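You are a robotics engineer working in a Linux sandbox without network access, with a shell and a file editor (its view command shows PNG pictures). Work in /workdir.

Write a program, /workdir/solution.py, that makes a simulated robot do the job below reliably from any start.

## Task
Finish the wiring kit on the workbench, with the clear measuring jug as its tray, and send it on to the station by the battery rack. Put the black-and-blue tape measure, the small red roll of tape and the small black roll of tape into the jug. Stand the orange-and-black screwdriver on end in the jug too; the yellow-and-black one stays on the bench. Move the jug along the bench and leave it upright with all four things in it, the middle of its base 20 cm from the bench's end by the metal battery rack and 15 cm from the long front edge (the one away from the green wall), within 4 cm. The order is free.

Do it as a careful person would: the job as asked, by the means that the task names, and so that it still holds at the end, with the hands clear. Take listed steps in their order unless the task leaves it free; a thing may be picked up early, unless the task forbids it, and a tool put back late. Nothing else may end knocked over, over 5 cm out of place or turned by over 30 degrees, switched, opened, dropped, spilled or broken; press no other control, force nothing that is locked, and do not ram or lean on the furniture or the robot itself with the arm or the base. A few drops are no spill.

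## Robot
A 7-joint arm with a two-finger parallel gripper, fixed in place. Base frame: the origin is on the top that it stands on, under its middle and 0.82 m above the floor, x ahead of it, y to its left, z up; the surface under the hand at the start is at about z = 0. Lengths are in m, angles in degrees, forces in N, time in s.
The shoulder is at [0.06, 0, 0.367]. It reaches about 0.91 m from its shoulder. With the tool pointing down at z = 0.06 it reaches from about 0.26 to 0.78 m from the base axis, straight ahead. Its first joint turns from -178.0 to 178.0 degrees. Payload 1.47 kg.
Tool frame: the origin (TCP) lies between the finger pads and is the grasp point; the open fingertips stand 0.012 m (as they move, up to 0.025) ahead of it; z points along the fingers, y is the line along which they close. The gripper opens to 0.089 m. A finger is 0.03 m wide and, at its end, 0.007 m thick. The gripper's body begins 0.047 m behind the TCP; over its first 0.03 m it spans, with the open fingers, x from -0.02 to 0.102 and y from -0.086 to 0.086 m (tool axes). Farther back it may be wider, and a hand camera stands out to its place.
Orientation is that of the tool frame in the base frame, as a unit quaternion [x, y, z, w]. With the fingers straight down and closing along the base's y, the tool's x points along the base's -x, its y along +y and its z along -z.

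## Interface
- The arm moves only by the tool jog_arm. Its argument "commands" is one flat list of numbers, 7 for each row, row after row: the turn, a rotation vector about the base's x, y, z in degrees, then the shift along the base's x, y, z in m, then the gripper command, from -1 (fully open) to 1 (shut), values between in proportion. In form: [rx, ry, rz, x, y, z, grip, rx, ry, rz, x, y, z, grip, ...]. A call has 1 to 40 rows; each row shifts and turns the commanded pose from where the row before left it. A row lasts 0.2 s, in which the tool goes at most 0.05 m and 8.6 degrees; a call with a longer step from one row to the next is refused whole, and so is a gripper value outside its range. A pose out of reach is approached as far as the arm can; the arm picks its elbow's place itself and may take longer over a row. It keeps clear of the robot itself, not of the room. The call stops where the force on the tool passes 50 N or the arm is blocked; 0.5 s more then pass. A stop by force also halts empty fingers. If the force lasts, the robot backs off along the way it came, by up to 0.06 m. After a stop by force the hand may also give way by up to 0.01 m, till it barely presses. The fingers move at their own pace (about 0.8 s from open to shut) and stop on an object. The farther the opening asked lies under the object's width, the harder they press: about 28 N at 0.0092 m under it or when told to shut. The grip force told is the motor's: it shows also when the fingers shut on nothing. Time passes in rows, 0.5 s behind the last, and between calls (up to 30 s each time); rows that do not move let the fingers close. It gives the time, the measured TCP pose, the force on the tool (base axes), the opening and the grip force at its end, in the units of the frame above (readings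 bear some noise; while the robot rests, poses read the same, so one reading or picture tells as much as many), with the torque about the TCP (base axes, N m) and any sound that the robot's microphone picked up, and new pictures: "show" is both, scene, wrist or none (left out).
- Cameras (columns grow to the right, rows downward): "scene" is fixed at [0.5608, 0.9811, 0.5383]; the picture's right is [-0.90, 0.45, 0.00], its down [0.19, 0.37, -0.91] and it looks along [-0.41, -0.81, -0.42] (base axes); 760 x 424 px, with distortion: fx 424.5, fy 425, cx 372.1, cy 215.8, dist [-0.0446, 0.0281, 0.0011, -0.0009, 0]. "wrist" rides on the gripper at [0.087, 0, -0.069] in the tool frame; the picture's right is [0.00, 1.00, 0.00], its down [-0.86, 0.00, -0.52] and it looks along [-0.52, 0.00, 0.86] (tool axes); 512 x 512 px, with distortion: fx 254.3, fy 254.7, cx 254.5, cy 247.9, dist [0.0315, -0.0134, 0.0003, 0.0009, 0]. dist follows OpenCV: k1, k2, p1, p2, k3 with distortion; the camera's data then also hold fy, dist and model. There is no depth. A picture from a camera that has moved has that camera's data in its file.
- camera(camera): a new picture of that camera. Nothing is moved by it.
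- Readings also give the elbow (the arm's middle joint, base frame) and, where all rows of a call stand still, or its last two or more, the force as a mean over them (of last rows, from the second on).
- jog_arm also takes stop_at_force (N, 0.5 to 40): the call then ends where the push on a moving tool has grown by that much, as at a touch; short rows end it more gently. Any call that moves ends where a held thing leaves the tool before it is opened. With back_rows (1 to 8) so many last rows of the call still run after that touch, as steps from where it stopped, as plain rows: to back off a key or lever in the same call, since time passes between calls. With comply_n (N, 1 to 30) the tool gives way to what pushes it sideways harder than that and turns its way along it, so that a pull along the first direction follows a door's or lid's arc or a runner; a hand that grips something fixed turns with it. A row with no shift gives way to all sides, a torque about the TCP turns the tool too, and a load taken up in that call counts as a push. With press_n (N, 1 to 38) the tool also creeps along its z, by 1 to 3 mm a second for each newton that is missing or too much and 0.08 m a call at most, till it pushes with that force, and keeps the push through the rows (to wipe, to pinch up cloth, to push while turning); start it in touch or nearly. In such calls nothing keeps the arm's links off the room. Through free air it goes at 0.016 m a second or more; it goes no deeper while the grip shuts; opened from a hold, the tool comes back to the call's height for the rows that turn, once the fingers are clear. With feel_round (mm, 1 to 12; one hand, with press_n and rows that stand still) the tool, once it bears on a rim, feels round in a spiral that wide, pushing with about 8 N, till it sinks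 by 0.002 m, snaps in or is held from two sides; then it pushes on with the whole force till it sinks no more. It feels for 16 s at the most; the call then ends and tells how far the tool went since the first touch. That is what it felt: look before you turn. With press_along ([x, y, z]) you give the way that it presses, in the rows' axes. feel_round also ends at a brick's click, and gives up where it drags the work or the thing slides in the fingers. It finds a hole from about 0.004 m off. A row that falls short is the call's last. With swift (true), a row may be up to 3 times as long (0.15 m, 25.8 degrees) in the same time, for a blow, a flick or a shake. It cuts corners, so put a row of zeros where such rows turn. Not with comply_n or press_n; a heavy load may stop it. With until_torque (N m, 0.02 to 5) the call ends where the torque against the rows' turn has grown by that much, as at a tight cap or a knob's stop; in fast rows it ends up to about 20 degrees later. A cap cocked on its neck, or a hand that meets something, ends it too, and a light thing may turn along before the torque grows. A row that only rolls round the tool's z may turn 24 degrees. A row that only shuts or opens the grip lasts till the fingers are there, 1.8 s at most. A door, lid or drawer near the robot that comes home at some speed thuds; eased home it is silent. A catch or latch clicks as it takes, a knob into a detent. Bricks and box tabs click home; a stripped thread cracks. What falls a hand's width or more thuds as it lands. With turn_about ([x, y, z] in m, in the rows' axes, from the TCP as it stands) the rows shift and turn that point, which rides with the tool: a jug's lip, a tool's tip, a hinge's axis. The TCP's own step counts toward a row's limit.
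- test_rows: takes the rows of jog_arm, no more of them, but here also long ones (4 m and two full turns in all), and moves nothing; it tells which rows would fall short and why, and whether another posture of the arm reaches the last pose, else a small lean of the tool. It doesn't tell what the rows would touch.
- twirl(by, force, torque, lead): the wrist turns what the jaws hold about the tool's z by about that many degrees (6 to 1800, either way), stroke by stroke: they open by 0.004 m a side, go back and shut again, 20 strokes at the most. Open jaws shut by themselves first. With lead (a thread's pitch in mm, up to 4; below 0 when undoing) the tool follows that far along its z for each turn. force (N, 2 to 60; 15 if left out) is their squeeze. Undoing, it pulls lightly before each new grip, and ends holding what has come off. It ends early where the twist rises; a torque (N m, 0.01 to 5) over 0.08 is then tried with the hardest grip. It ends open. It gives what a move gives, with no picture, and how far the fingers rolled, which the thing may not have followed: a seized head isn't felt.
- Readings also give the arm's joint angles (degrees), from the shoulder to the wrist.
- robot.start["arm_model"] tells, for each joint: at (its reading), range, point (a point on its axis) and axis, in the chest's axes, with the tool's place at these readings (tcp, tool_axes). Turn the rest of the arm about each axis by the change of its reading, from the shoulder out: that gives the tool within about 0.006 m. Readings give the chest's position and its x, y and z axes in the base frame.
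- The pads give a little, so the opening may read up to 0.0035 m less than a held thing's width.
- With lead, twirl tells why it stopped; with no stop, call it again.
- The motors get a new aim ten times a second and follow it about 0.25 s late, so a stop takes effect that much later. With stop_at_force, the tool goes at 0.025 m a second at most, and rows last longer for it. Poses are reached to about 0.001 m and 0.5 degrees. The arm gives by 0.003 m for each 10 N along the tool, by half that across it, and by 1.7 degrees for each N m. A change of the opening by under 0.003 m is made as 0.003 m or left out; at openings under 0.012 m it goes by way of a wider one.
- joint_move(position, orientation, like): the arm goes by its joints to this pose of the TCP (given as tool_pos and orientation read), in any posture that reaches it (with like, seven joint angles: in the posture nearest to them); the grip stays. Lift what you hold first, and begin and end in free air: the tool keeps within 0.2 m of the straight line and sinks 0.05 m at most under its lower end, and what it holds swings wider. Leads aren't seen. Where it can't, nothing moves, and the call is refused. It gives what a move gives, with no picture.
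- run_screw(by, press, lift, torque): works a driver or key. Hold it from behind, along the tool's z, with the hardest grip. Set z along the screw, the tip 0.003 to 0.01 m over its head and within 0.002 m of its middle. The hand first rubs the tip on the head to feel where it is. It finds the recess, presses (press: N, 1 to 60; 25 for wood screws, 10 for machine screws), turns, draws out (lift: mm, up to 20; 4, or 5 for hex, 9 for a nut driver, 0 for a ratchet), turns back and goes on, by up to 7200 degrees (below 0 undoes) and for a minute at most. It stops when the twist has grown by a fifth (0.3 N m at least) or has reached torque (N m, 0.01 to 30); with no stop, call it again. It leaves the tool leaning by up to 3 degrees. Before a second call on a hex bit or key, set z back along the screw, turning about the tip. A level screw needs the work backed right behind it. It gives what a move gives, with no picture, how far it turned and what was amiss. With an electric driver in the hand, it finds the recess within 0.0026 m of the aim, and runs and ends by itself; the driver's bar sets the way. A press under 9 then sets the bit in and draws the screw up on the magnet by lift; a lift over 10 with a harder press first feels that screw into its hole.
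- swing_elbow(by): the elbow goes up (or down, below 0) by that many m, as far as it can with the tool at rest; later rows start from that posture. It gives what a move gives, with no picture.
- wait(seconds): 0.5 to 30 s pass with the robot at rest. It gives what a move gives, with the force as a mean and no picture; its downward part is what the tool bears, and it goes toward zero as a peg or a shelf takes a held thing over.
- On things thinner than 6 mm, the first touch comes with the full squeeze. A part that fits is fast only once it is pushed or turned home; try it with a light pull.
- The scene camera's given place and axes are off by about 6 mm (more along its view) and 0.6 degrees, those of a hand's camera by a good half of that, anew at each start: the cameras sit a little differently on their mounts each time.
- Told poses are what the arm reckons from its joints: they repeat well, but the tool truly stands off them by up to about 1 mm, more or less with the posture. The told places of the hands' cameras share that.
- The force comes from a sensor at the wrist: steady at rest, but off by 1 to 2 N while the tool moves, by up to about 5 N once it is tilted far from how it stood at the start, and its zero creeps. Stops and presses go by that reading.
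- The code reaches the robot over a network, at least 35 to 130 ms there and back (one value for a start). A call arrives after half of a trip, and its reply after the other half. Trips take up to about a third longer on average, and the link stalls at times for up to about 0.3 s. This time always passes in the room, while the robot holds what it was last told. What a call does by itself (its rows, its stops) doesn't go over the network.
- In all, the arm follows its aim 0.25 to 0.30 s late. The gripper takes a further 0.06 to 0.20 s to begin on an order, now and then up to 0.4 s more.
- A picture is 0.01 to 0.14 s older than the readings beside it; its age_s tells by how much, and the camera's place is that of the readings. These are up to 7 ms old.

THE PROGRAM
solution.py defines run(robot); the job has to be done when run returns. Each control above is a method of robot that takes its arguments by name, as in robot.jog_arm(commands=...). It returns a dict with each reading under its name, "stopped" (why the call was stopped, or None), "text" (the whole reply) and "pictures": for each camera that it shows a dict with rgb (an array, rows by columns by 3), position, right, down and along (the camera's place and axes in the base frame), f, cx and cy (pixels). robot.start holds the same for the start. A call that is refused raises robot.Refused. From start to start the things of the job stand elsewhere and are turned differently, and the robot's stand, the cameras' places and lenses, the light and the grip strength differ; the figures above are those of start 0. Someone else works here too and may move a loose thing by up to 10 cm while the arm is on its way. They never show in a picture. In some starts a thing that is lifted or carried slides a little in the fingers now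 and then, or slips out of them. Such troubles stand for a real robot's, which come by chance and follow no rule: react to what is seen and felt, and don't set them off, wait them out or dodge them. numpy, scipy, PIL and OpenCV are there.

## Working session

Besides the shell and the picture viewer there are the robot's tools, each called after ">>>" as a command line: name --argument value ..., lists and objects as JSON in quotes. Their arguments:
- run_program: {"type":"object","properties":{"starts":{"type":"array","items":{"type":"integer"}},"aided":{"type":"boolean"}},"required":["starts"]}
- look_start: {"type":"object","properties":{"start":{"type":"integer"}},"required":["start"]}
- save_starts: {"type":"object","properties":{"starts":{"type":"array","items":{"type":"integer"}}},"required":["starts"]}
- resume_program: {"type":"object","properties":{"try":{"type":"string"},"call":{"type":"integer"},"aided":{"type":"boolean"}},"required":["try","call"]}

Start 0 reads:
time_s: 0.0
tool_pos: [0.3229, 0.4254, 0.4545]
orientation: [0.0, 1.0, 0.0, 0.0]
wrist_force: [0.0, 0.0, 0.0]
moment: [0.0, 0.0, 0.0]
finger_gap: 0.0889
grasp_force: 0.0
joint angles: [51.9, 4.7, 6.7, 90.5, -0.6, 84.9, -121.3]
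elbow: [0.1018, 0.0639, 0.655]
chest position: [-0.0, -0.0001, 0.3671]
chest axes: [[1.0, 0.0004, 0.0], [-0.0004, 1.0, 0.0], [0.0, 0.0, 1.0]]
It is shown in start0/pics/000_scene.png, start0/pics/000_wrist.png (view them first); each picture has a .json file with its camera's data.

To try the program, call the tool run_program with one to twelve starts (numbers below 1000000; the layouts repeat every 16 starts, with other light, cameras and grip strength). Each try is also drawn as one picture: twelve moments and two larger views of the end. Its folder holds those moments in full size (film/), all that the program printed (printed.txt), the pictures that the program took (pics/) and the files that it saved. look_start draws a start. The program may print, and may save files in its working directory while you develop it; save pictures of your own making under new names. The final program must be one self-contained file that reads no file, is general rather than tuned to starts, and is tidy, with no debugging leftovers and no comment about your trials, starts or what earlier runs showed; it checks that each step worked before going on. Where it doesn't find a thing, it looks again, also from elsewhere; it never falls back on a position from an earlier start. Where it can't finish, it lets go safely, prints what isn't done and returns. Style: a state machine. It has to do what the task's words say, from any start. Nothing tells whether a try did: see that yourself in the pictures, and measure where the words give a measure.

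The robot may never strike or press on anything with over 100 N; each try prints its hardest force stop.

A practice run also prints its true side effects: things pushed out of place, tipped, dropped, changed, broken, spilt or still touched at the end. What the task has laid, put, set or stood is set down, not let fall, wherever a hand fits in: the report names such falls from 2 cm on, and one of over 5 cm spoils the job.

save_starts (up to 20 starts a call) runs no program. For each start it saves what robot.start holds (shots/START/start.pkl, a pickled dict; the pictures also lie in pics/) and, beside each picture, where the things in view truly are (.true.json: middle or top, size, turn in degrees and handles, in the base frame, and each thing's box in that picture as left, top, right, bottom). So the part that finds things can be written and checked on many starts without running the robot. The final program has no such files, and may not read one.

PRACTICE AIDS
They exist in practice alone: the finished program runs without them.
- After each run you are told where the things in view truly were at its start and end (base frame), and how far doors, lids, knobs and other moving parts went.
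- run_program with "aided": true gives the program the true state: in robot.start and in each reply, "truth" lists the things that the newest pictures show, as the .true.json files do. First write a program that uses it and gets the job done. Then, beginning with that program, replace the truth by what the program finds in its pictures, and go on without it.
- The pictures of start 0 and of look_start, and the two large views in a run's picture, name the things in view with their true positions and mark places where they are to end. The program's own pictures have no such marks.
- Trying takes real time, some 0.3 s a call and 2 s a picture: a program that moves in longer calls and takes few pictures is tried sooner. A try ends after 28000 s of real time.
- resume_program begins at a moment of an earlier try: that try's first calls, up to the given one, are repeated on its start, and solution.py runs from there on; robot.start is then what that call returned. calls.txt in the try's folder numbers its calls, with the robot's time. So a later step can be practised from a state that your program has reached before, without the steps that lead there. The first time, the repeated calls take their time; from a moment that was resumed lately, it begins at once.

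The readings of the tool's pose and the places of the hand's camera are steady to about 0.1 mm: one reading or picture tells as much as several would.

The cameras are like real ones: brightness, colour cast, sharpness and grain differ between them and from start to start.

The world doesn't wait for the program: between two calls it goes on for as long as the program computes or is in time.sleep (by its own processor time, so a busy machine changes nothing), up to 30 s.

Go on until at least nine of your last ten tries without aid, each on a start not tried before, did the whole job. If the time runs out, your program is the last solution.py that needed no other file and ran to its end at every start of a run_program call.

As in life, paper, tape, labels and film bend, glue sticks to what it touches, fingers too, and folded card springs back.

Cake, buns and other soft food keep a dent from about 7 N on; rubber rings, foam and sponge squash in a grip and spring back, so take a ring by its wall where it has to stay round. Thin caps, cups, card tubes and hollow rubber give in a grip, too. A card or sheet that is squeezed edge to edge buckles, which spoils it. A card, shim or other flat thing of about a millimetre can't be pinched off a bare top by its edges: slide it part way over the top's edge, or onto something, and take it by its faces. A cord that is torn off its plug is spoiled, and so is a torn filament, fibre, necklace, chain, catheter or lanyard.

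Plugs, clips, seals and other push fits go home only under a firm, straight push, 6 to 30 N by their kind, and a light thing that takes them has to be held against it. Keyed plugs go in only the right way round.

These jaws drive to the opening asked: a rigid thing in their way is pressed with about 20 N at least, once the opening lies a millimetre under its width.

```bash
cd /workdir; ls -laR . | head -50; cat start0/pics/*.json; nproc; free -g; python3 -c "import cv2, numpy, scipy; print(cv2.__version__, numpy.__version__, scipy.__version__)"; python3 --version; pip list 2>/dev/null
```

```text
.:
total 16
drwxr-xr-x  4 agent agent 4096 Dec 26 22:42 .
drwxr-xr-x 22 root  root  4096 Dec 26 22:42 ..
drwxr-xr-x  2 agent agent 4096 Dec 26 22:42 pics
drwxr-xr-x  3 agent agent 4096 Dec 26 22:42 start0

./pics:
total 8
drwxr-xr-x 2 agent agent 4096 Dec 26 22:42 .
drwxr-xr-x 4 agent agent 4096 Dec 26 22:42 ..

./start0:
total 12
drwxr-xr-x 3 agent agent 4096 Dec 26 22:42 .
drwxr-xr-x 4 agent agent 4096 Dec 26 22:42 ..
drwxr-xr-x 2 agent agent 4096 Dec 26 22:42 pics

./start0/pics:
total 732
drwxr-xr-x 2 agent agent   4096 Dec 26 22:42 .
drwxr-xr-x 3 agent agent   4096 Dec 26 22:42 ..
-rw-r--r-- 1 agent agent    275 Jan  1  1970 000_scene.json
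-rw-r--r-- 1 agent agent 445525 Jan  1  1970 000_scene.png
-rw-r--r-- 1 agent agent    273 Jan  1  1970 000_wrist.json
-rw-r--r-- 1 agent agent 282850 Jan  1  1970 000_wrist.png
{"position": [0.5608, 0.9811, 0.5383], "right": [-0.8954, 0.4454, 0.0], "down": [0.1853, 0.3724, -0.9094], "along": [-0.405, -0.8142, -0.416], "f": 424.5, "cx": 372.1, "cy": 215.8, "fy": 425.0, "dist": [-0.0446, 0.0281, 0.0011, -0.0009, 0], "model": "radial", "age_s": 0.022}{"position": [0.2363, 0.4254, 0.5232], "right": [-0.002, 1.0, -0.0007], "down": [0.8561, 0.0021, 0.5168], "along": [0.5168, 0.0005, -0.8561], "f": 254.3, "cx": 254.5, "cy": 247.9, "fy": 254.7, "dist": [0.0315, -0.0134, 0.0003, 0.0009, 0], "model": "radial", "age_s": 0.025}2
               total        used        free      shared  buff/cache   available
Mem:               3           0           3           0           0           3
Swap:              0           0           0
4.12.0 2.3.5 1.16.1
Python 3.13.15
```

View /workdir/start0/pics/000_scene.png

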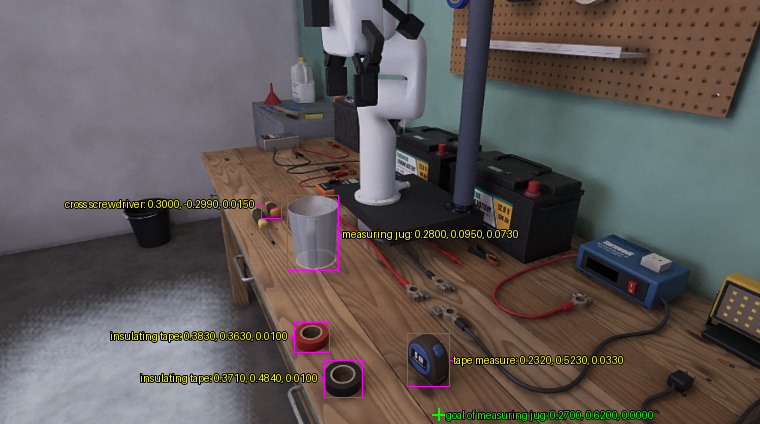

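View /workdir/start0/pics/000_wrist.png

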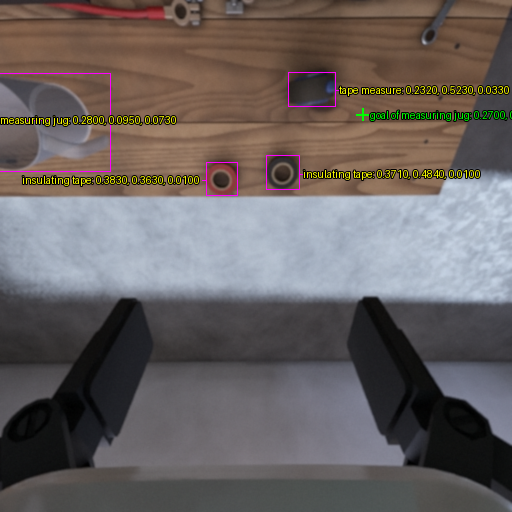

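>>> save_starts --starts '[0,1,2,3,4,5,6,7,8,9,10,11,12,13,14,15]'

```text
shots/0: start.pkl, pics/000_scene.true.json, pics/000_wrist.true.json
shots/1: start.pkl, pics/000_scene.true.json, pics/000_wrist.true.json
shots/2: start.pkl, pics/000_scene.true.json, pics/000_wrist.true.json
shots/3: start.pkl, pics/000_scene.true.json, pics/000_wrist.true.json
shots/4: start.pkl, pics/000_scene.true.json, pics/000_wrist.true.json
shots/5: start.pkl, pics/000_scene.true.json, pics/000_wrist.true.json
shots/6: start.pkl, pics/000_scene.true.json, pics/000_wrist.true.json
shots/7: start.pkl, pics/000_scene.true.json, pics/000_wrist.true.json
shots/8: start.pkl, pics/000_scene.true.json, pics/000_wrist.true.json
shots/9: start.pkl, pics/000_scene.true.json, pics/000_wrist.true.json
shots/10: start.pkl, pics/000_scene.true.json, pics/000_wrist.true.json
shots/11: start.pkl, pics/000_scene.true.json, pics/000_wrist.true.json
shots/12: start.pkl, pics/000_scene.true.json, pics/000_wrist.true.json
shots/13: start.pkl, pics/000_scene.true.json, pics/000_wrist.true.json
shots/14: start.pkl, pics/000_scene.true.json, pics/000_wrist.true.json
shots/15: start.pkl, pics/000_scene.true.json, pics/000_wrist.true.json
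```

```bash
cd /workdir; ls shots/0 shots/0/pics; cat shots/0/pics/000_scene.true.json; echo; cat shots/0/pics/000_wrist.true.json; echo; python3 -c "
import pickle
d=pickle.load(open('shots/0/start.pkl','rb'))
for k,v in d.items():
    if k=='pictures':
        for c,p in v.items():
            print(c,{a:(b if a!='rgb' else b.shape) for a,b in p.items()})
    else: print(k,v)
"
```

```text
shots/0:
pics
start.pkl

shots/0/pics:
000_scene.json
000_scene.png
000_scene.true.json
000_wrist.json
000_wrist.png
000_wrist.true.json
{"time_s": 0.0, "things": [{"name": "tape measure", "centre": [0.232, 0.523, 0.033], "size": [0.072, 0.032, 0.067], "yaw": 99.0, "tilt": 1, "foot_top_z": [0.0, 0.067], "box": [407, 333, 449, 386]}, {"name": "measuring jug", "centre": [0.28, 0.095, 0.073], "size": [0.173, 0.12, 0.145], "yaw": 67.0, "tilt": 0, "foot_top_z": [0.0, 0.145], "handles": [[0.31, 0.169, 0.08]], "box": [287, 195, 338, 270]}, {"name": "insulating tape", "centre": [0.383, 0.363, 0.01], "size": [0.062, 0.062, 0.019], "yaw": -119.0, "tilt": 0, "foot_top_z": [0.0, 0.019], "box": [294, 322, 329, 352]}, {"name": "insulating tape", "centre": [0.371, 0.484, 0.01], "size": [0.062, 0.062, 0.019], "yaw": 168.0, "tilt": 0, "foot_top_z": [0.0, 0.019], "box": [324, 360, 362, 397]}, {"name": "cross screwdriver", "centre": [0.3, -0.299, 0.015], "size": [0.204, 0.034, 0.031], "yaw": -89.0, "tilt": 0, "foot_top_z": [0.0, 0.031], "handles": [[0.3, -0.242, 0.015]], "box": [261, 195, 281, 218]}]}
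{"time_s": 0.0, "things": [{"name": "tape measure", "centre": [0.232, 0.523, 0.033], "size": [0.072, 0.032, 0.067], "yaw": 99.0, "tilt": 1, "foot_top_z": [0.0, 0.067], "box": [288, 72, 335, 106]}, {"name": "measuring jug", "centre": [0.28, 0.095, 0.073], "size": [0.173, 0.12, 0.145], "yaw": 67.0, "tilt": 0, "foot_top_z": [0.0, 0.145], "handles": [[0.31, 0.169, 0.08]], "box": [-14, 73, 110, 171]}, {"name": "insulating tape", "centre": [0.383, 0.363, 0.01], "size": [0.062, 0.062, 0.019], "yaw": -119.0, "tilt": 0, "foot_top_z": [0.0, 0.019], "box": [206, 162, 237, 195]}, {"name": "insulating tape", "centre": [0.371, 0.484, 0.01], "size": [0.062, 0.062, 0.019], "yaw": 168.0, "tilt": 0, "foot_top_z": [0.0, 0.019], "box": [266, 155, 299, 189]}, {"name": "cross screwdriver", "centre": [0.3, -0.299, 0.015], "size": [0.204, 0.034, 0.031], "yaw": -89.0, "tilt": 0, "foot_top_z": [0.0, 0.031], "handles": [[0.3, -0.242, 0.015]]}]}
stopped None
text time_s: 0.0
tool_pos: [0.3229, 0.4254, 0.4545]
orientation: [0.0, 1.0, 0.0, 0.0]
wrist_force: [0.0, 0.0, 0.0]
moment: [0.0, 0.0, 0.0]
finger_gap: 0.0889
grasp_force: 0.0
joint angles: [51.9, 4.7, 6.7, 90.5, -0.6, 84.9, -121.3]
elbow: [0.1018, 0.0639, 0.655]
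chest position: [-0.0, -0.0001, 0.3671]
chest axes: [[1.0, 0.0004, 0.0], [-0.0004, 1.0, 0.0], [0.0, 0.0, 1.0]]
time_s 0.0
tool_pos [0.3229, 0.4254, 0.4545]
orientation [0.0, 1.0, 0.0, 0.0]
wrist_force [0.0, 0.0, 0.0]
moment [0.0, 0.0, 0.0]
finger_gap 0.0889
grasp_force 0.0
joint angles [51.9, 4.7, 6.7, 90.5, -0.6, 84.9, -121.3]
elbow [0.1018, 0.0639, 0.655]
chest position [-0.0, -0.0001, 0.3671]
chest axes [[1.0, 0.0004, 0.0], [-0.0004, 1.0, 0.0], [0.0, 0.0, 1.0]]
scene {'position': array([0.5608, 0.9811, 0.5383]), 'right': array([-0.8954,  0.4454,  0.    ]), 'down': array([ 0.1853,  0.3724, -0.9094]), 'along': array([-0.405 , -0.8142, -0.416 ]), 'f': 424.5, 'cx': 372.1, 'cy': 215.8, 'fy': 425.0, 'dist': array([-0.0446,  0.0281,  0.0011, -0.0009,  0.    ]), 'model': 'radial', 'age_s': 0.022, 'rgb': (424, 760, 3)}
wrist {'position': array([0.2363, 0.4254, 0.5232]), 'right': array([-2.e-03,  1.e+00, -7.e-04]), 'down': array([0.8561, 0.0021, 0.5168]), 'along': array([ 5.168e-01,  5.000e-04, -8.561e-01]), 'f': 254.3, 'cx': 254.5, 'cy': 247.9, 'fy': 254.7, 'dist': array([ 0.0315, -0.0134,  0.0003,  0.0009,  0.    ]), 'model': 'radial', 'age_s': 0.025, 'rgb': (512, 512, 3)}
arm_model {'at': [51.92, 4.67, 6.73, 90.5, -0.56, 84.91, -121.34], 'range': [[-175.0, 175.0], [-116.0, 118.0], [-175.0, 175.0], [-3.0, 181.0], [-175.0, 175.0], [-95.0, 178.0], [-175.0, 175.0]], 'point': [[0.06, 0.0, 0.0], [0.06, 0.0, 0.0], [0.0747, 0.0188, 0.2921], [0.1019, 0.0635, 0.2878], [0.2835, 0.3604, 0.3343], [0.2835, 0.3604, 0.3343], [0.323, 0.4253, 0.2372]], 'axis': [[0.0, 0.0, 1.0], [-0.7871, 0.6168, 0.0], [0.0503, 0.0641, 0.9967], [-0.8538, 0.5205, 0.0096], [0.5177, 0.8508, -0.0896], [-0.8543, 0.5198, -0.0001], [-0.0003, -0.0008, -1.0]], 'slides': [False, False, False, False, False, False, False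], 'tcp': [0.3229, 0.4252, 0.0874], 'tool_axes': [[-1.0, -0.0004, 0.0003], [-0.0004, 1.0, -0.0008], [-0.0003, -0.0008, -1.0]]}
```

```bash
cd /workdir; mkdir -p v; python3 -c "
import cv2, numpy as np
for g in range(4):
    ims=[cv2.imread(f'shots/{i}/pics/000_scene.png') for i in range(g*4,g*4+4)]
    print([i.shape for i in ims])
    ims=[cv2.resize(i,(760,424)) for i in ims]
    cv2.imwrite(f'v/scene{g}.png',np.vstack([np.hstack(ims[:2]),np.hstack(ims[2:])]))
ims=[cv2.resize(cv2.imread(f'shots/{i}/pics/000_wrist.png'),(400,400)) for i in range(16)]
cv2.imwrite('v/wrist.png',np.vstack([np.hstack(ims[4*g:4*g+4]) for g in range(4)]))
"
```

```text
[(424, 760, 3), (424, 760, 3), (424, 760, 3), (424, 760, 3)]
[(424, 760, 3), (424, 760, 3), (424, 760, 3), (424, 760, 3)]
[(424, 760, 3), (424, 760, 3), (424, 760, 3), (424, 760, 3)]
[(424, 760, 3), (424, 760, 3), (424, 760, 3), (424, 760, 3)]
```

View /workdir/v/scene0.png

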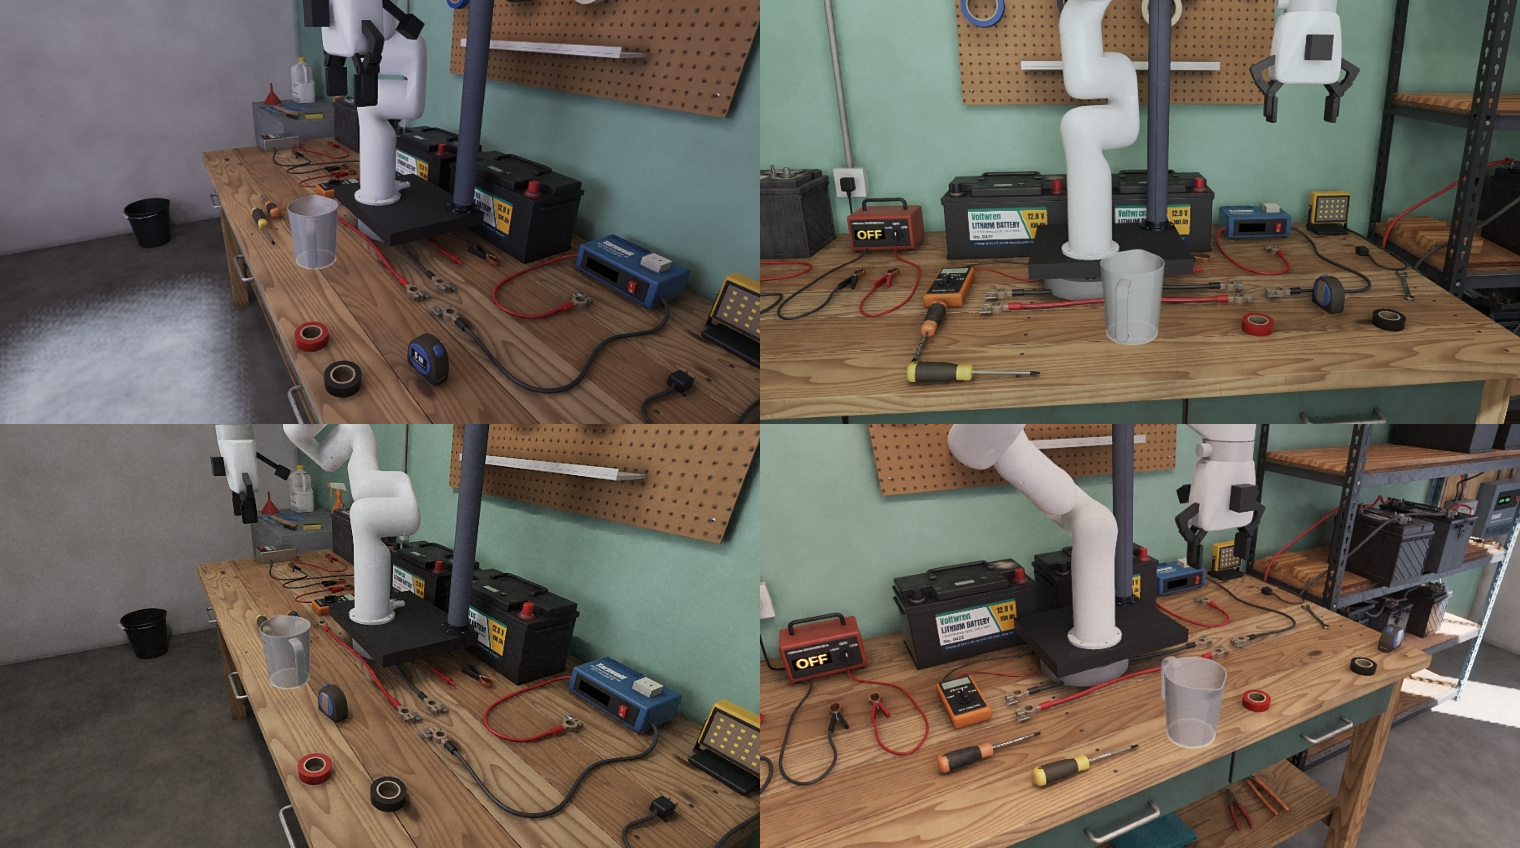

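View /workdir/v/wrist.png

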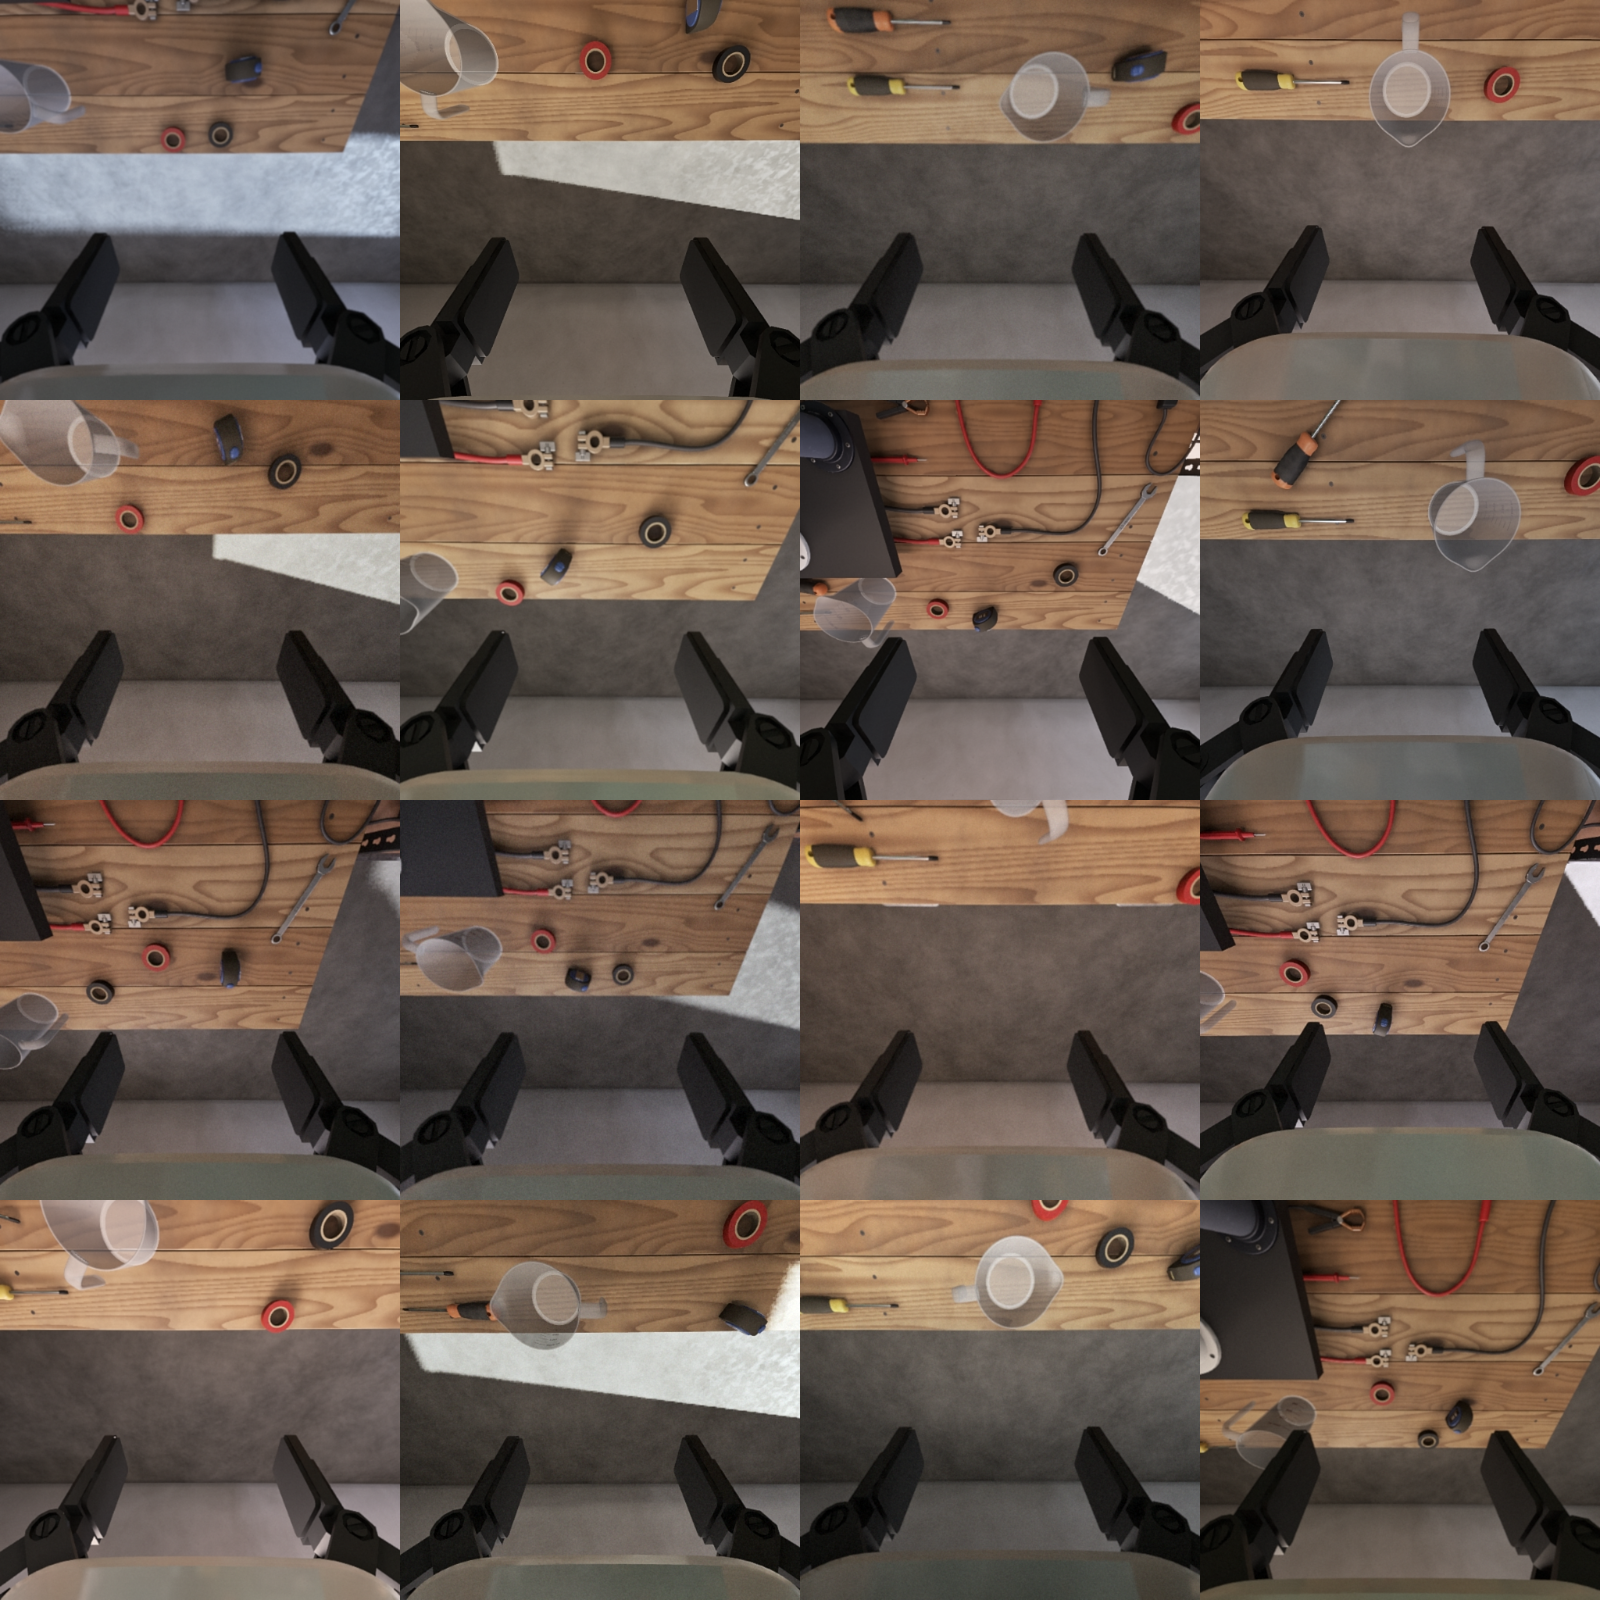

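```bash
cd /workdir; python3 -c "
import json,pickle
for i in range(16):
    d=pickle.load(open(f'shots/{i}/start.pkl','rb'))
    print(i,d['tool_pos'],d['orientation'],d['joint angles'], d['pictures']['scene']['position'], d['pictures']['scene']['along'],d['pictures']['wrist']['f'])
    seen=[]
    for c in ('scene','wrist'):
        for t in json.load(open(f'shots/{i}/pics/000_{c}.true.json'))['things']:
            k=(t['name'],t['centre'])
            if k in seen: continue
            seen.append(k)
            print('   ',t['name'],t['centre'],t['size'],t['yaw'],t['tilt'],t.get('handles',''))
"
```

```text
0 [0.3229, 0.4254, 0.4545] [0.0, 1.0, 0.0, 0.0] [51.9, 4.7, 6.7, 90.5, -0.6, 84.9, -121.3] [0.5608 0.9811 0.5383] [-0.405  -0.8142 -0.416 ] 254.3
    tape measure [0.232, 0.523, 0.033] [0.072, 0.032, 0.067] 99.0 1 
    measuring jug [0.28, 0.095, 0.073] [0.173, 0.12, 0.145] 67.0 0 [[0.31, 0.169, 0.08]]
    insulating tape [0.383, 0.363, 0.01] [0.062, 0.062, 0.019] -119.0 0 
    insulating tape [0.371, 0.484, 0.01] [0.062, 0.062, 0.019] 168.0 0 
    cross screwdriver [0.3, -0.299, 0.015] [0.204, 0.034, 0.031] -89.0 0 [[0.3, -0.242, 0.015]]
1 [0.3662, 0.3284, 0.4272] [0.0, 1.0, 0.0, 0.0] [35.9, -6.1, 10.4, 107.0, 1.1, 78.9, -133.9] [ 1.2022 -0.0145  0.5103] [-0.9551  0.0992 -0.2791] 254.3
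    tape measure [0.183, 0.501, 0.033] [0.072, 0.032, 0.067] -169.0 1 
    measuring jug [0.269, 0.07, 0.073] [0.173, 0.12, 0.145] -16.0 0 [[0.346, 0.047, 0.08]]
    insulating tape [0.263, 0.321, 0.01] [0.062, 0.062, 0.019] 4.0 0 
    insulating tape [0.27, 0.591, 0.01] [0.062, 0.062, 0.019] -146.0 0 
    cross screwdriver [0.245, -0.314, 0.015] [0.204, 0.034, 0.031] 1.0 0 [[0.189, -0.315, 0.015]]Traceback (most recent call last):
  File "<string>", line 9, in <module>
    k=(t['name'],t['centre'])
                 ~^^^^^^^^^^
KeyError: 'centre'
```

```bash
cd /workdir; python3 -c "
import json,pickle
for i in range(16):
    d=pickle.load(open(f'shots/{i}/start.pkl','rb'))
    print(i,d['tool_pos'],d['joint angles'], d['pictures']['scene']['position'], d['pictures']['wrist']['f'], d['chest position'])
    seen=[]
    for c in ('scene','wrist'):
        for t in json.load(open(f'shots/{i}/pics/000_{c}.true.json'))['things']:
            if 'centre' not in t: print('  ?',t); continue
            k=(t['name'],t['centre'])
            if k in seen: continue
            seen.append(k)
            print('   ',t['name'][:10],t['centre'],t['yaw'],t['tilt'],t.get('handles',''))
"
```

```text
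0 [0.3229, 0.4254, 0.4545] [51.9, 4.7, 6.7, 90.5, -0.6, 84.9, -121.3] [0.5608 0.9811 0.5383] 254.3 [-0.0, -0.0001, 0.3671]
    tape measu [0.232, 0.523, 0.033] 99.0 1 
    measuring  [0.28, 0.095, 0.073] 67.0 0 [[0.31, 0.169, 0.08]]
    insulating [0.383, 0.363, 0.01] -119.0 0 
    insulating [0.371, 0.484, 0.01] 168.0 0 
    cross scre [0.3, -0.299, 0.015] -89.0 0 [[0.3, -0.242, 0.015]]
1 [0.3662, 0.3284, 0.4272] [35.9, -6.1, 10.4, 107.0, 1.1, 78.9, -133.9] [ 1.2022 -0.0145  0.5103] 254.3 [0.0001, 0.0, 0.3671]
    tape measu [0.183, 0.501, 0.033] -169.0 1 
    measuring  [0.269, 0.07, 0.073] -16.0 0 [[0.346, 0.047, 0.08]]
    insulating [0.263, 0.321, 0.01] 4.0 0 
    insulating [0.27, 0.591, 0.01] -146.0 0 
    cross scre [0.245, -0.314, 0.015] 1.0 0 [[0.189, -0.315, 0.015]]
  ? {'name': 'workbench', 'top': [0.0, -0.13, 0.0], 'size': [1.86, 0.82], 'yaw': 90.0}
  ? {'name': 'workbench', 'top': [0.0, -0.13, 0.0], 'size': [1.86, 0.82], 'yaw': 90.0}
2 [0.3674, -0.0127, 0.3987] [72.7, -61.0, -45.6, 132.0, -39.2, 97.6, -139.8] [0.5397 0.9865 0.5752] 254.3 [0.0, 0.0, 0.367]
    tape measu [0.275, 0.245, 0.033] -76.0 1 
    measuring  [0.317, 0.074, 0.073] 92.0 0 [[0.314, 0.154, 0.08]]
    insulating [0.37, 0.399, 0.01] 139.0 0 
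    insulating [0.277, 0.511, 0.01] 91.0 0 
    cross scre [0.206, -0.2, 0.015] 90.0 0 [[0.206, -0.256, 0.015]]
    flat screw [0.306, -0.2, 0.015] 90.0 0 [[0.306, -0.26, 0.015]]
3 [0.4206, 0.0451, 0.3936] [81.2, -46.5, -52.9, 125.4, -35.3, 87.6, -139.4] [ 1.0469 -0.4909  0.652 ] 254.3 [0.0, -0.0, 0.367]
    tape measu [0.337, 0.754, 0.033] -84.0 1 
    measuring  [0.352, 0.059, 0.073] -179.0 0 [[0.272, 0.058, 0.08]]
    insulating [0.356, 0.248, 0.01] -10.0 0 
    insulating [0.377, 0.59, 0.01] 143.0 0 
    cross scre [0.224, -0.309, 0.015] 94.0 0 [[0.228, -0.365, 0.015]]
  ? {'name': 'workbench', 'top': [0.0, -0.13, 0.0], 'size': [1.86, 0.82], 'yaw': 90.0}
    flat screw [0.35, -0.165, 0.015] 90.0 0 [[0.35, -0.225, 0.015]]
  ? {'name': 'workbench', 'top': [0.0, -0.13, 0.0], 'size': [1.86, 0.82], 'yaw': 90.0}
4 [0.379, 0.3053, 0.4346] [39.8, -7.3, 3.6, 107.3, 0.5, 80.1, -136.7] [ 1.2318 -0.0199  0.5488] 254.3 [-0.0001, 0.0, 0.367]
    tape measu [0.244, 0.36, 0.033] 23.0 1 
    measuring  [0.255, 0.108, 0.073] 85.0 0 [[0.262, 0.188, 0.08]]
    insulating [0.388, 0.143, 0.01] 43.0 0 
    insulating [0.295, 0.483, 0.01] 107.0 0 
    cross scre [0.267, -0.396, 0.015] -10.0 0 [[0.211, -0.386, 0.015]]
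  ? {'name': 'workbench', 'top': [0.0, -0.13, 0.0], 'size': [1.86, 0.82], 'yaw': 90.0}
  ? {'name': 'workbench', 'top': [0.0, -0.13, 0.0], 'size': [1.86, 0.82], 'yaw': 90.0}
5 [0.2366, 0.4267, 0.3598] [60.8, -2.7, 6.5, 114.5, 0.3, 68.1, -112.8] [ 1.1923 -0.2333  0.4456] 254.3 [0.0001, -0.0, 0.3672]
    tape measu [0.327, 0.336, 0.033] 139.0 1 
    measuring  [0.354, 0.036, 0.073] -90.0 0 [[0.353, -0.045, 0.08]]
    insulating [0.401, 0.216, 0.01] -87.0 0 
    insulating [0.255, 0.542, 0.01] -14.0 0 
    cross scre [0.325, -0.377, 0.015] 178.0 0 [[0.382, -0.379, 0.015]]
  ? {'name': 'workbench', 'top': [0.0, -0.13, 0.0], 'size': [1.86, 0.82], 'yaw': 90.0}Traceback (most recent call last):
  File "<string>", line 13, in <module>
    print('   ',t['name'][:10],t['centre'],t['yaw'],t['tilt'],t.get('handles',''))
                                           ~^^^^^^^
KeyError: 'yaw'
```

View /workdir/v/scene1.png

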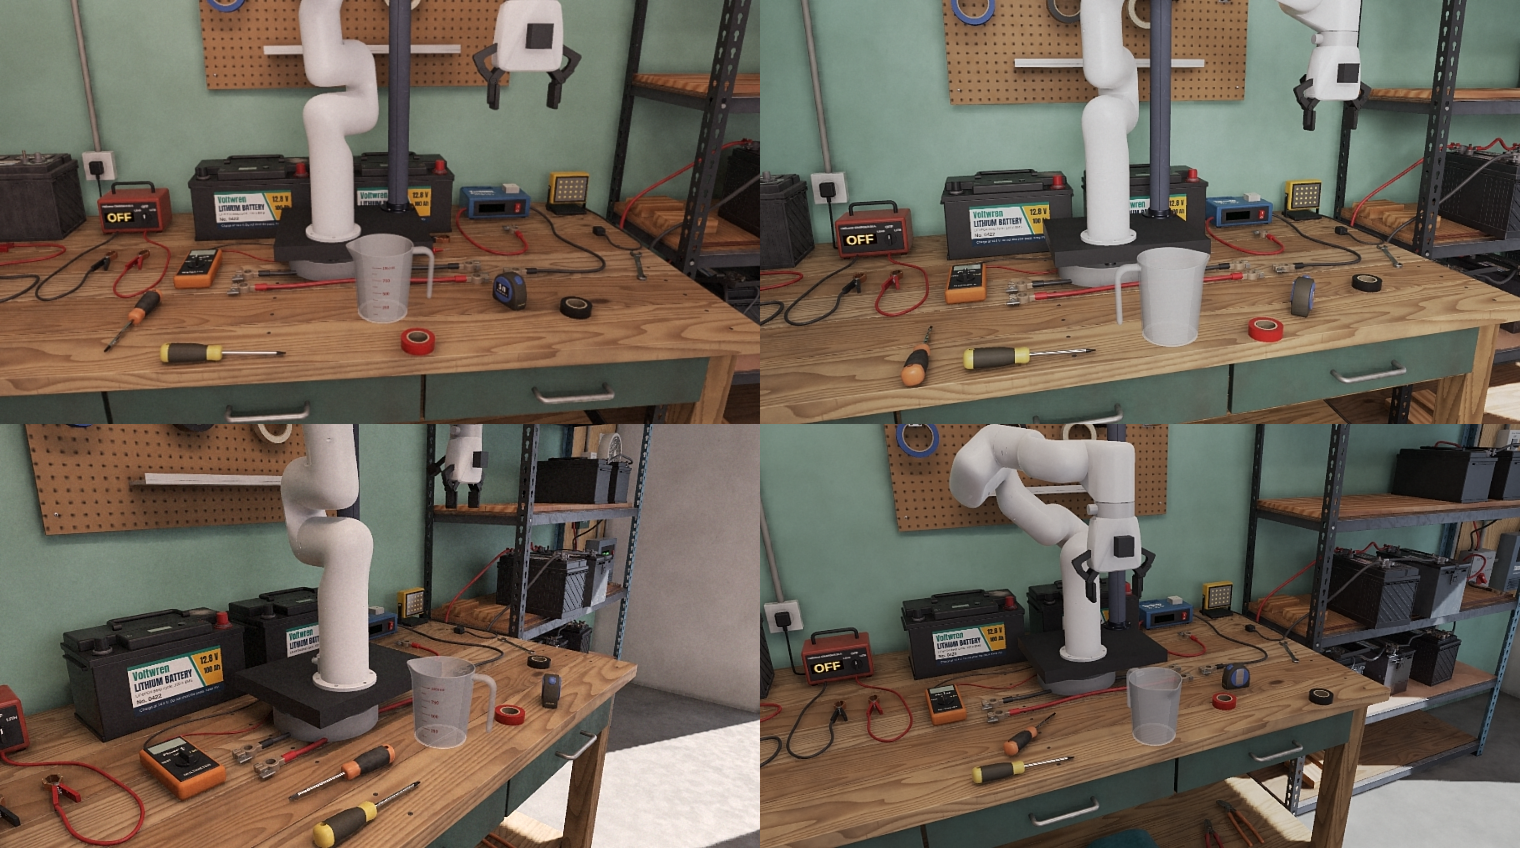

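```bash
cd /workdir; python3 -c "
import json,pickle
for i in range(5,16):
    d=pickle.load(open(f'shots/{i}/start.pkl','rb'))
    print(i,d['tool_pos'],d['joint angles'], d['pictures']['scene']['position'], d['pictures']['wrist']['f'])
    seen=[]
    for c in ('scene','wrist'):
        for t in json.load(open(f'shots/{i}/pics/000_{c}.true.json'))['things']:
            k=(t['name'],t.get('centre'))
            if k in seen: continue
            seen.append(k)
            if 'centre' not in t or 'yaw' not in t: print('  ?',t); continue
            print('   ',t['name'][:10],t['centre'],t['yaw'],t['tilt'],t.get('handles',''))
"
```

```text
5 [0.2366, 0.4267, 0.3598] [60.8, -2.7, 6.5, 114.5, 0.3, 68.1, -112.8] [ 1.1923 -0.2333  0.4456] 254.3
    tape measu [0.327, 0.336, 0.033] 139.0 1 
    measuring  [0.354, 0.036, 0.073] -90.0 0 [[0.353, -0.045, 0.08]]
    insulating [0.401, 0.216, 0.01] -87.0 0 
    insulating [0.255, 0.542, 0.01] -14.0 0 
    cross scre [0.325, -0.377, 0.015] 178.0 0 [[0.382, -0.379, 0.015]]
  ? {'name': 'workbench', 'top': [0.0, -0.13, 0.0], 'size': [1.86, 0.82], 'yaw': 90.0}
  ? {'name': 'wing nut of the black inverter clamp', 'centre': [0.127, 0.4, 0.008], 'handles': [[0.132, 0.4, 0.008]], 'moves': 'turns', 'axis': [-1.0, 0.0, 0.0], 'pivot': [0.12, 0.4, 0.008], 'now': 0.0, 'shut_open': [0.0, 180.0], 'box': [514, 267, 527, 273]}
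    black inve [0.11, 0.429, 0.007] 90.0 0 
  ? {'name': 'wing nut of the right red link clamp', 'centre': [0.118, 0.341, 0.008], 'handles': [[0.113, 0.341, 0.008]], 'moves': 'turns', 'axis': [1.0, 0.0, 0.0], 'pivot': [0.125, 0.341, 0.008], 'now': -0.0, 'shut_open': [0.0, 180.0]}
    right red  [0.135, 0.311, 0.007] -90.0 0 
    right blac [0.065, 0.311, 0.007] -90.0 0 
  ? {'name': 'wing nut of the right black link clamp', 'centre': [0.048, 0.341, 0.008], 'handles': [[0.043, 0.341, 0.008]], 'moves': 'turns', 'axis': [1.0, 0.0, 0.0], 'pivot': [0.055, 0.341, 0.008], 'now': -0.0, 'shut_open': [0.0, 180.0]}
6 [0.0243, 0.4395, 0.4333] [87.7, -7.5, 6.4, 107.6, 0.8, 79.9, -86.1] [ 0.7289 -0.6052  0.455 ] 254.3
    tape measu [0.309, 0.399, 0.033] -65.0 1 
    measuring  [0.24, 0.102, 0.073] 18.0 0 [[0.316, 0.126, 0.08]]
    insulating [0.286, 0.259, 0.01] 165.0 0 
    insulating [0.176, 0.619, 0.01] 78.0 0 
    cross scre [0.201, -0.136, 0.015] -98.0 0 [[0.209, -0.08, 0.015]]
  ? {'name': 'workbench', 'top': [-0.05, -0.13, 0.0], 'size': [1.86, 0.82], 'yaw': 90.0}
    black inve [0.06, 0.429, 0.007] 90.0 0 
  ? {'name': 'wing nut of the black inverter clamp', 'centre': [0.077, 0.399, 0.008], 'handles': [[0.082, 0.399, 0.008]], 'moves': 'turns', 'axis': [-1.0, 0.0, 0.0], 'pivot': [0.07, 0.4, 0.008], 'now': 0.0, 'shut_open': [0.0, 180.0]}
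  ? {'name': 'wing nut of the right black link clamp', 'centre': [-0.002, 0.341, 0.008], 'handles': [[-0.007, 0.341, 0.008]], 'moves': 'turns', 'axis': [1.0, 0.0, 0.0], 'pivot': [0.005, 0.341, 0.008], 'now': -0.0, 'shut_open': [0.0, 180.0]}
  ? {'name': 'wing nut of the right red link clamp', 'centre': [0.068, 0.341, 0.008], 'handles': [[0.063, 0.341, 0.008]], 'moves': 'turns', 'axis': [1.0, 0.0, 0.0], 'pivot': [0.075, 0.341, 0.008], 'now': -0.0, 'shut_open': [0.0, 180.0]}
    right blac [0.015, 0.311, 0.007] -90.0 0 
    right red  [0.085, 0.311, 0.007] -90.0 0 
7 [0.3888, -0.0476, 0.363] [59.6, -50.8, -49.5, 135.0, -36.5, 84.7, -153.3] [ 1.3531 -0.4645  0.6657] 254.3
    tape measu [0.23, 0.382, 0.033] -97.0 1 
    measuring  [0.35, 0.058, 0.073] -170.0 0 [[0.27, 0.044, 0.08]]
    insulating [0.307, 0.293, 0.01] 173.0 0 
    insulating [0.392, 0.542, 0.01] -23.0 0 
    cross scre [0.249, -0.196, 0.015] 133.0 0 [[0.288, -0.237, 0.015]]
  ? {'name': 'workbench', 'top': [0.0, -0.18, 0.0], 'size': [1.86, 0.82], 'yaw': 90.0}
    flat screw [0.383, -0.25, 0.015] 90.0 0 [[0.383, -0.31, 0.015]]
  ? {'name': 'red link cable', 'centre': [0.127, 0.01, 0.006], 'corners': [[0.135, 0.222, 0.008], [0.135, -0.202, 0.008], [0.135, -0.202, 0.008], [0.135, 0.222, 0.008]], 'top_z': 0.008, 'box': [260, 255, 408, 289]}
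8 [0.1259, 0.4838, 0.3701] [76.9, 2.2, 5.4, 107.3, -0.2, 70.5, -97.7] [ 1.0824 -0.2482  0.59  ] 254.3
    tape measu [0.226, 0.552, 0.033] 0.0 1 
    measuring  [0.35, 0.068, 0.073] 91.0 0 [[0.349, 0.148, 0.08]]
    insulating [0.202, 0.387, 0.01] -125.0 0 
    insulating [0.294, 0.237, 0.01] 114.0 0 
    cross scre [0.292, -0.299, 0.015] -177.0 0 [[0.349, -0.296, 0.015]]
  ? {'name': 'workbench', 'top': [0.0, -0.18, 0.0], 'size': [1.86, 0.82], 'yaw': 90.0}
    black inve [0.11, 0.379, 0.007] 90.0 0 
  ? {'name': 'wing nut of the black inverter clamp', 'centre': [0.127, 0.35, 0.008], 'handles': [[0.132, 0.35, 0.008]], 'moves': 'turns', 'axis': [-1.0, 0.0, 0.0], 'pivot': [0.12, 0.35, 0.008], 'now': 0.0, 'shut_open': [0.0, 180.0], 'box': [496, 244, 508, 249]}
  ? {'name': 'black inverter lead', 'centre': [-0.042, 0.561, 0.006], 'corners': [[-0.295, 0.546, 0.029], [0.11, 0.418, 0.008], [0.109, 0.578, 0.004], [-0.267, 0.579, 0.016]], 'top_z': 0.029, 'box': [494, 169, 584, 241]}
  ? {'name': 'wing nut of the right red link clamp', 'centre': [0.118, 0.291, 0.008], 'handles': [[0.113, 0.291, 0.008]], 'moves': 'turns', 'axis': [1.0, 0.0, 0.0], 'pivot': [0.125, 0.291, 0.008], 'now': -0.0, 'shut_open': [0.0, 180.0]}
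  ? {'name': 'wing nut of the right black link clamp', 'centre': [0.048, 0.291, 0.008], 'handles': [[0.043, 0.291, 0.008]], 'moves': 'turns', 'axis': [1.0, 0.0, 0.0], 'pivot': [0.055, 0.291, 0.008], 'now': -0.0, 'shut_open': [0.0, 180.0]}
    spanner [0.094, 0.685, 0.004] 155.0 0 
    right red  [0.135, 0.261, 0.007] -90.0 0 
    right blac [0.065, 0.261, 0.007] -90.0 0 
    red post c [-0.204, 0.249, 0.188] 0.0 0 
9 [0.1796, 0.4137, 0.4639] [65.2, -8.9, 7.8, 104.1, 1.2, 84.9, -107.3] [ 1.0504 -0.5772  0.4368] 254.3
    tape measu [0.354, 0.354, 0.033] 69.0 1 
    measuring  [0.257, 0.087, 0.073] -122.0 0 [[0.215, 0.019, 0.08]]
    insulating [0.25, 0.267, 0.01] 130.0 0 
    insulating [0.347, 0.483, 0.01] -10.0 0 
    cross scre [0.328, -0.393, 0.015] 9.0 0 [[0.272, -0.402, 0.015]]
  ? {'name': 'workbench', 'top': [0.0, -0.13, 0.0], 'size': [1.86, 0.82], 'yaw': 90.0}
10 [0.4593, 0.0822, 0.3574] [90.9, -38.2, -63.8, 123.3, -34.6, 78.3, -139.2] [1.1818 0.2346 0.6171] 254.3
    tape measu [0.342, 0.614, 0.033] -126.0 1 
    measuring  [0.258, 0.118, 0.073] 28.0 0 [[0.329, 0.156, 0.08]]
    insulating [0.393, 0.45, 0.01] -11.0 0 
    insulating [0.175, 0.6, 0.01] -147.0 0 
    cross scre [0.242, -0.219, 0.015] 55.0 0 [[0.209, -0.265, 0.015]]
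    flat screw [0.35, -0.129, 0.015] 90.0 0 [[0.35, -0.189, 0.015]]
11 [0.1076, 0.5189, 0.3568] [78.4, 8.9, 6.8, 101.2, -1.1, 69.9, -94.5] [ 1.2162 -0.2439  0.3875] 254.3
    tape measu [0.35, 0.473, 0.033] 161.0 1 
    measuring  [0.27, 0.046, 0.073] 76.0 0 [[0.29, 0.124, 0.08]]
    insulating [0.223, 0.275, 0.01] 85.0 0 
    insulating [0.319, 0.324, 0.01] -80.0 0 
    cross scre [0.327, -0.381, 0.015] 21.0 0 [[0.275, -0.401, 0.015]]
  ? {'name': 'workbench', 'top': [0.0, -0.13, 0.0], 'size': [1.86, 0.82], 'yaw': 90.0}
    black inve [0.11, 0.429, 0.007] 90.0 0 
  ? {'name': 'wing nut of the black inverter clamp', 'centre': [0.127, 0.4, 0.008], 'handles': [[0.132, 0.4, 0.008]], 'moves': 'turns', 'axis': [-1.0, 0.0, 0.0], 'pivot': [0.12, 0.4, 0.008], 'now': 0.0, 'shut_open': [0.0, 180.0], 'box': [520, 276, 532, 282]}
  ? {'name': 'black inverter lead', 'centre': [-0.042, 0.611, 0.006], 'corners': [[-0.295, 0.596, 0.029], [0.11, 0.468, 0.008], [0.109, 0.628, 0.004], [-0.267, 0.629, 0.016]], 'top_z': 0.029, 'box': [515, 229, 608, 277]}
  ? {'name': 'wing nut of the right red link clamp', 'centre': [0.118, 0.341, 0.008], 'handles': [[0.113, 0.341, 0.008]], 'moves': 'turns', 'axis': [1.0, 0.0, 0.0], 'pivot': [0.125, 0.341, 0.008], 'now': -0.0, 'shut_open': [0.0, 180.0]}
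  ? {'name': 'wing nut of the right black link clamp', 'centre': [0.048, 0.341, 0.008], 'handles': [[0.043, 0.341, 0.008]], 'moves': 'turns', 'axis': [1.0, 0.0, 0.0], 'pivot': [0.055, 0.341, 0.008], 'now': -0.0, 'shut_open': [0.0, 180.0]}
    right red  [0.135, 0.311, 0.007] -90.0 0 
    right blac [0.065, 0.311, 0.007] -90.0 0 
    red post c [-0.204, 0.299, 0.188] 0.0 0 
    spanner [0.094, 0.735, 0.004] 155.0 0 
  ? {'name': 'red inverter lead', 'centre': [-0.116, 0.413, 0.007], 'corners': [[-0.295, 0.404, 0.029], [-0.257, 0.369, 0.014], [-0.004, 0.428, 0.004], [-0.046, 0.504, 0.005]], 'top_z': 0.029, 'box': [448, 232, 529, 267]}
12 [0.4063, 0.2219, 0.3813] [53.2, -13.6, -18.6, 121.5, -4.5, 71.5, -143.5] [1.2369 0.1609 0.4855] 254.3
    tape measu [0.334, 0.686, 0.033] -123.0 1 
    measuring  [0.266, 0.091, 0.073] -38.0 0 [[0.33, 0.041, 0.08]]
    insulating [0.396, 0.384, 0.01] -108.0 0 
    insulating [0.253, 0.445, 0.01] 124.0 0 
    cross scre [0.215, -0.183, 0.015] 74.0 0 [[0.2, -0.237, 0.015]]
  ? {'name': 'workbench', 'top': [0.0, -0.13, 0.0], 'size': [1.86, 0.82], 'yaw': 90.0}
13 [0.401, 0.1902, 0.3885] [67.3, -20.8, -32.8, 124.0, -11.6, 73.9, -140.6] [ 1.3514 -0.3579  0.6215] 254.3
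    tape measu [0.395, 0.483, 0.033] 63.0 1 
    measuring  [0.356, 0.116, 0.073] 88.0 0 [[0.359, 0.196, 0.08]]
    insulating [0.243, 0.441, 0.01] -31.0 0 
    insulating [0.176, 0.592, 0.01] 149.0 0 
    cross scre [0.376, -0.121, 0.015] -90.0 0 [[0.376, -0.064, 0.015]]
  ? {'name': 'workbench', 'top': [0.0, -0.13, 0.0], 'size': [1.86, 0.82], 'yaw': 90.0}
14 [0.393, 0.0774, 0.4127] [67.5, -38.1, -39.9, 127.2, -23.5, 84.3, -143.4] [0.3676 0.9397 0.6624] 254.3
    tape measu [0.293, 0.452, 0.033] -49.0 1 
    measuring  [0.33, 0.087, 0.073] -83.0 0 [[0.34, 0.007, 0.08]]
    insulating [0.199, 0.165, 0.01] 163.0 0 
    insulating [0.273, 0.297, 0.01] -175.0 0 
    cross scre [0.3, -0.434, 0.015] 79.0 0 [[0.29, -0.489, 0.015]]
15 [0.0416, 0.3712, 0.3797] [86.0, -20.7, 6.0, 128.8, 2.0, 71.8, -88.9] [1.0094 0.6585 0.5374] 254.3
    tape measu [0.284, 0.529, 0.033] -26.0 1 
    measuring  [0.278, 0.082, 0.073] -120.0 0 [[0.238, 0.013, 0.08]]
    insulating [0.223, 0.329, 0.01] 63.0 0 
    insulating [0.382, 0.458, 0.01] -31.0 0 
    cross scre [0.235, -0.255, 0.015] 70.0 0 [[0.216, -0.308, 0.015]]
    red post c [-0.204, 0.299, 0.188] 0.0 0 
  ? {'name': 'wing nut of the right black link clamp', 'centre': [0.048, 0.341, 0.008], 'handles': [[0.043, 0.341, 0.008]], 'moves': 'turns', 'axis': [1.0, 0.0, 0.0], 'pivot': [0.055, 0.341, 0.008], 'now': -0.0, 'shut_open': [0.0, 180.0], 'box': [438, 271, 448, 277]}
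    right blac [0.065, 0.311, 0.007] -90.0 0 
  ? {'name': 'wing nut of the right red link clamp', 'centre': [0.118, 0.341, 0.008], 'handles': [[0.113, 0.341, 0.008]], 'moves': 'turns', 'axis': [1.0, 0.0, 0.0], 'pivot': [0.125, 0.341, 0.008], 'now': -0.0, 'shut_open': [0.0, 180.0], 'box': [425, 285, 438, 291]}
  ? {'name': 'wing nut of the black inverter clamp', 'centre': [0.127, 0.4, 0.008], 'handles': [[0.132, 0.4, 0.008]], 'moves': 'turns', 'axis': [-1.0, 0.0, 0.0], 'pivot': [0.12, 0.4, 0.008], 'now': 0.0, 'shut_open': [0.0, 180.0], 'box': [448, 293, 462, 301]}
    black inve [0.11, 0.429, 0.007] 90.0 0 
    right red  [0.135, 0.311, 0.007] -90.0 0 
    red meter  [-0.029, 0.239, 0.008] 144.0 87 
  ? {'name': 'red inverter lead', 'centre': [-0.116, 0.413, 0.007], 'corners': [[-0.295, 0.404, 0.029], [-0.257, 0.369, 0.014], [-0.004, 0.428, 0.004], [-0.046, 0.504, 0.005]], 'top_z': 0.029, 'box': [472, 219, 535, 280]}
    black mete [-0.11, 0.266, 0.007] -90.0 0 
    red invert [-0.151, 0.51, 0.007] 0.0 0 
```

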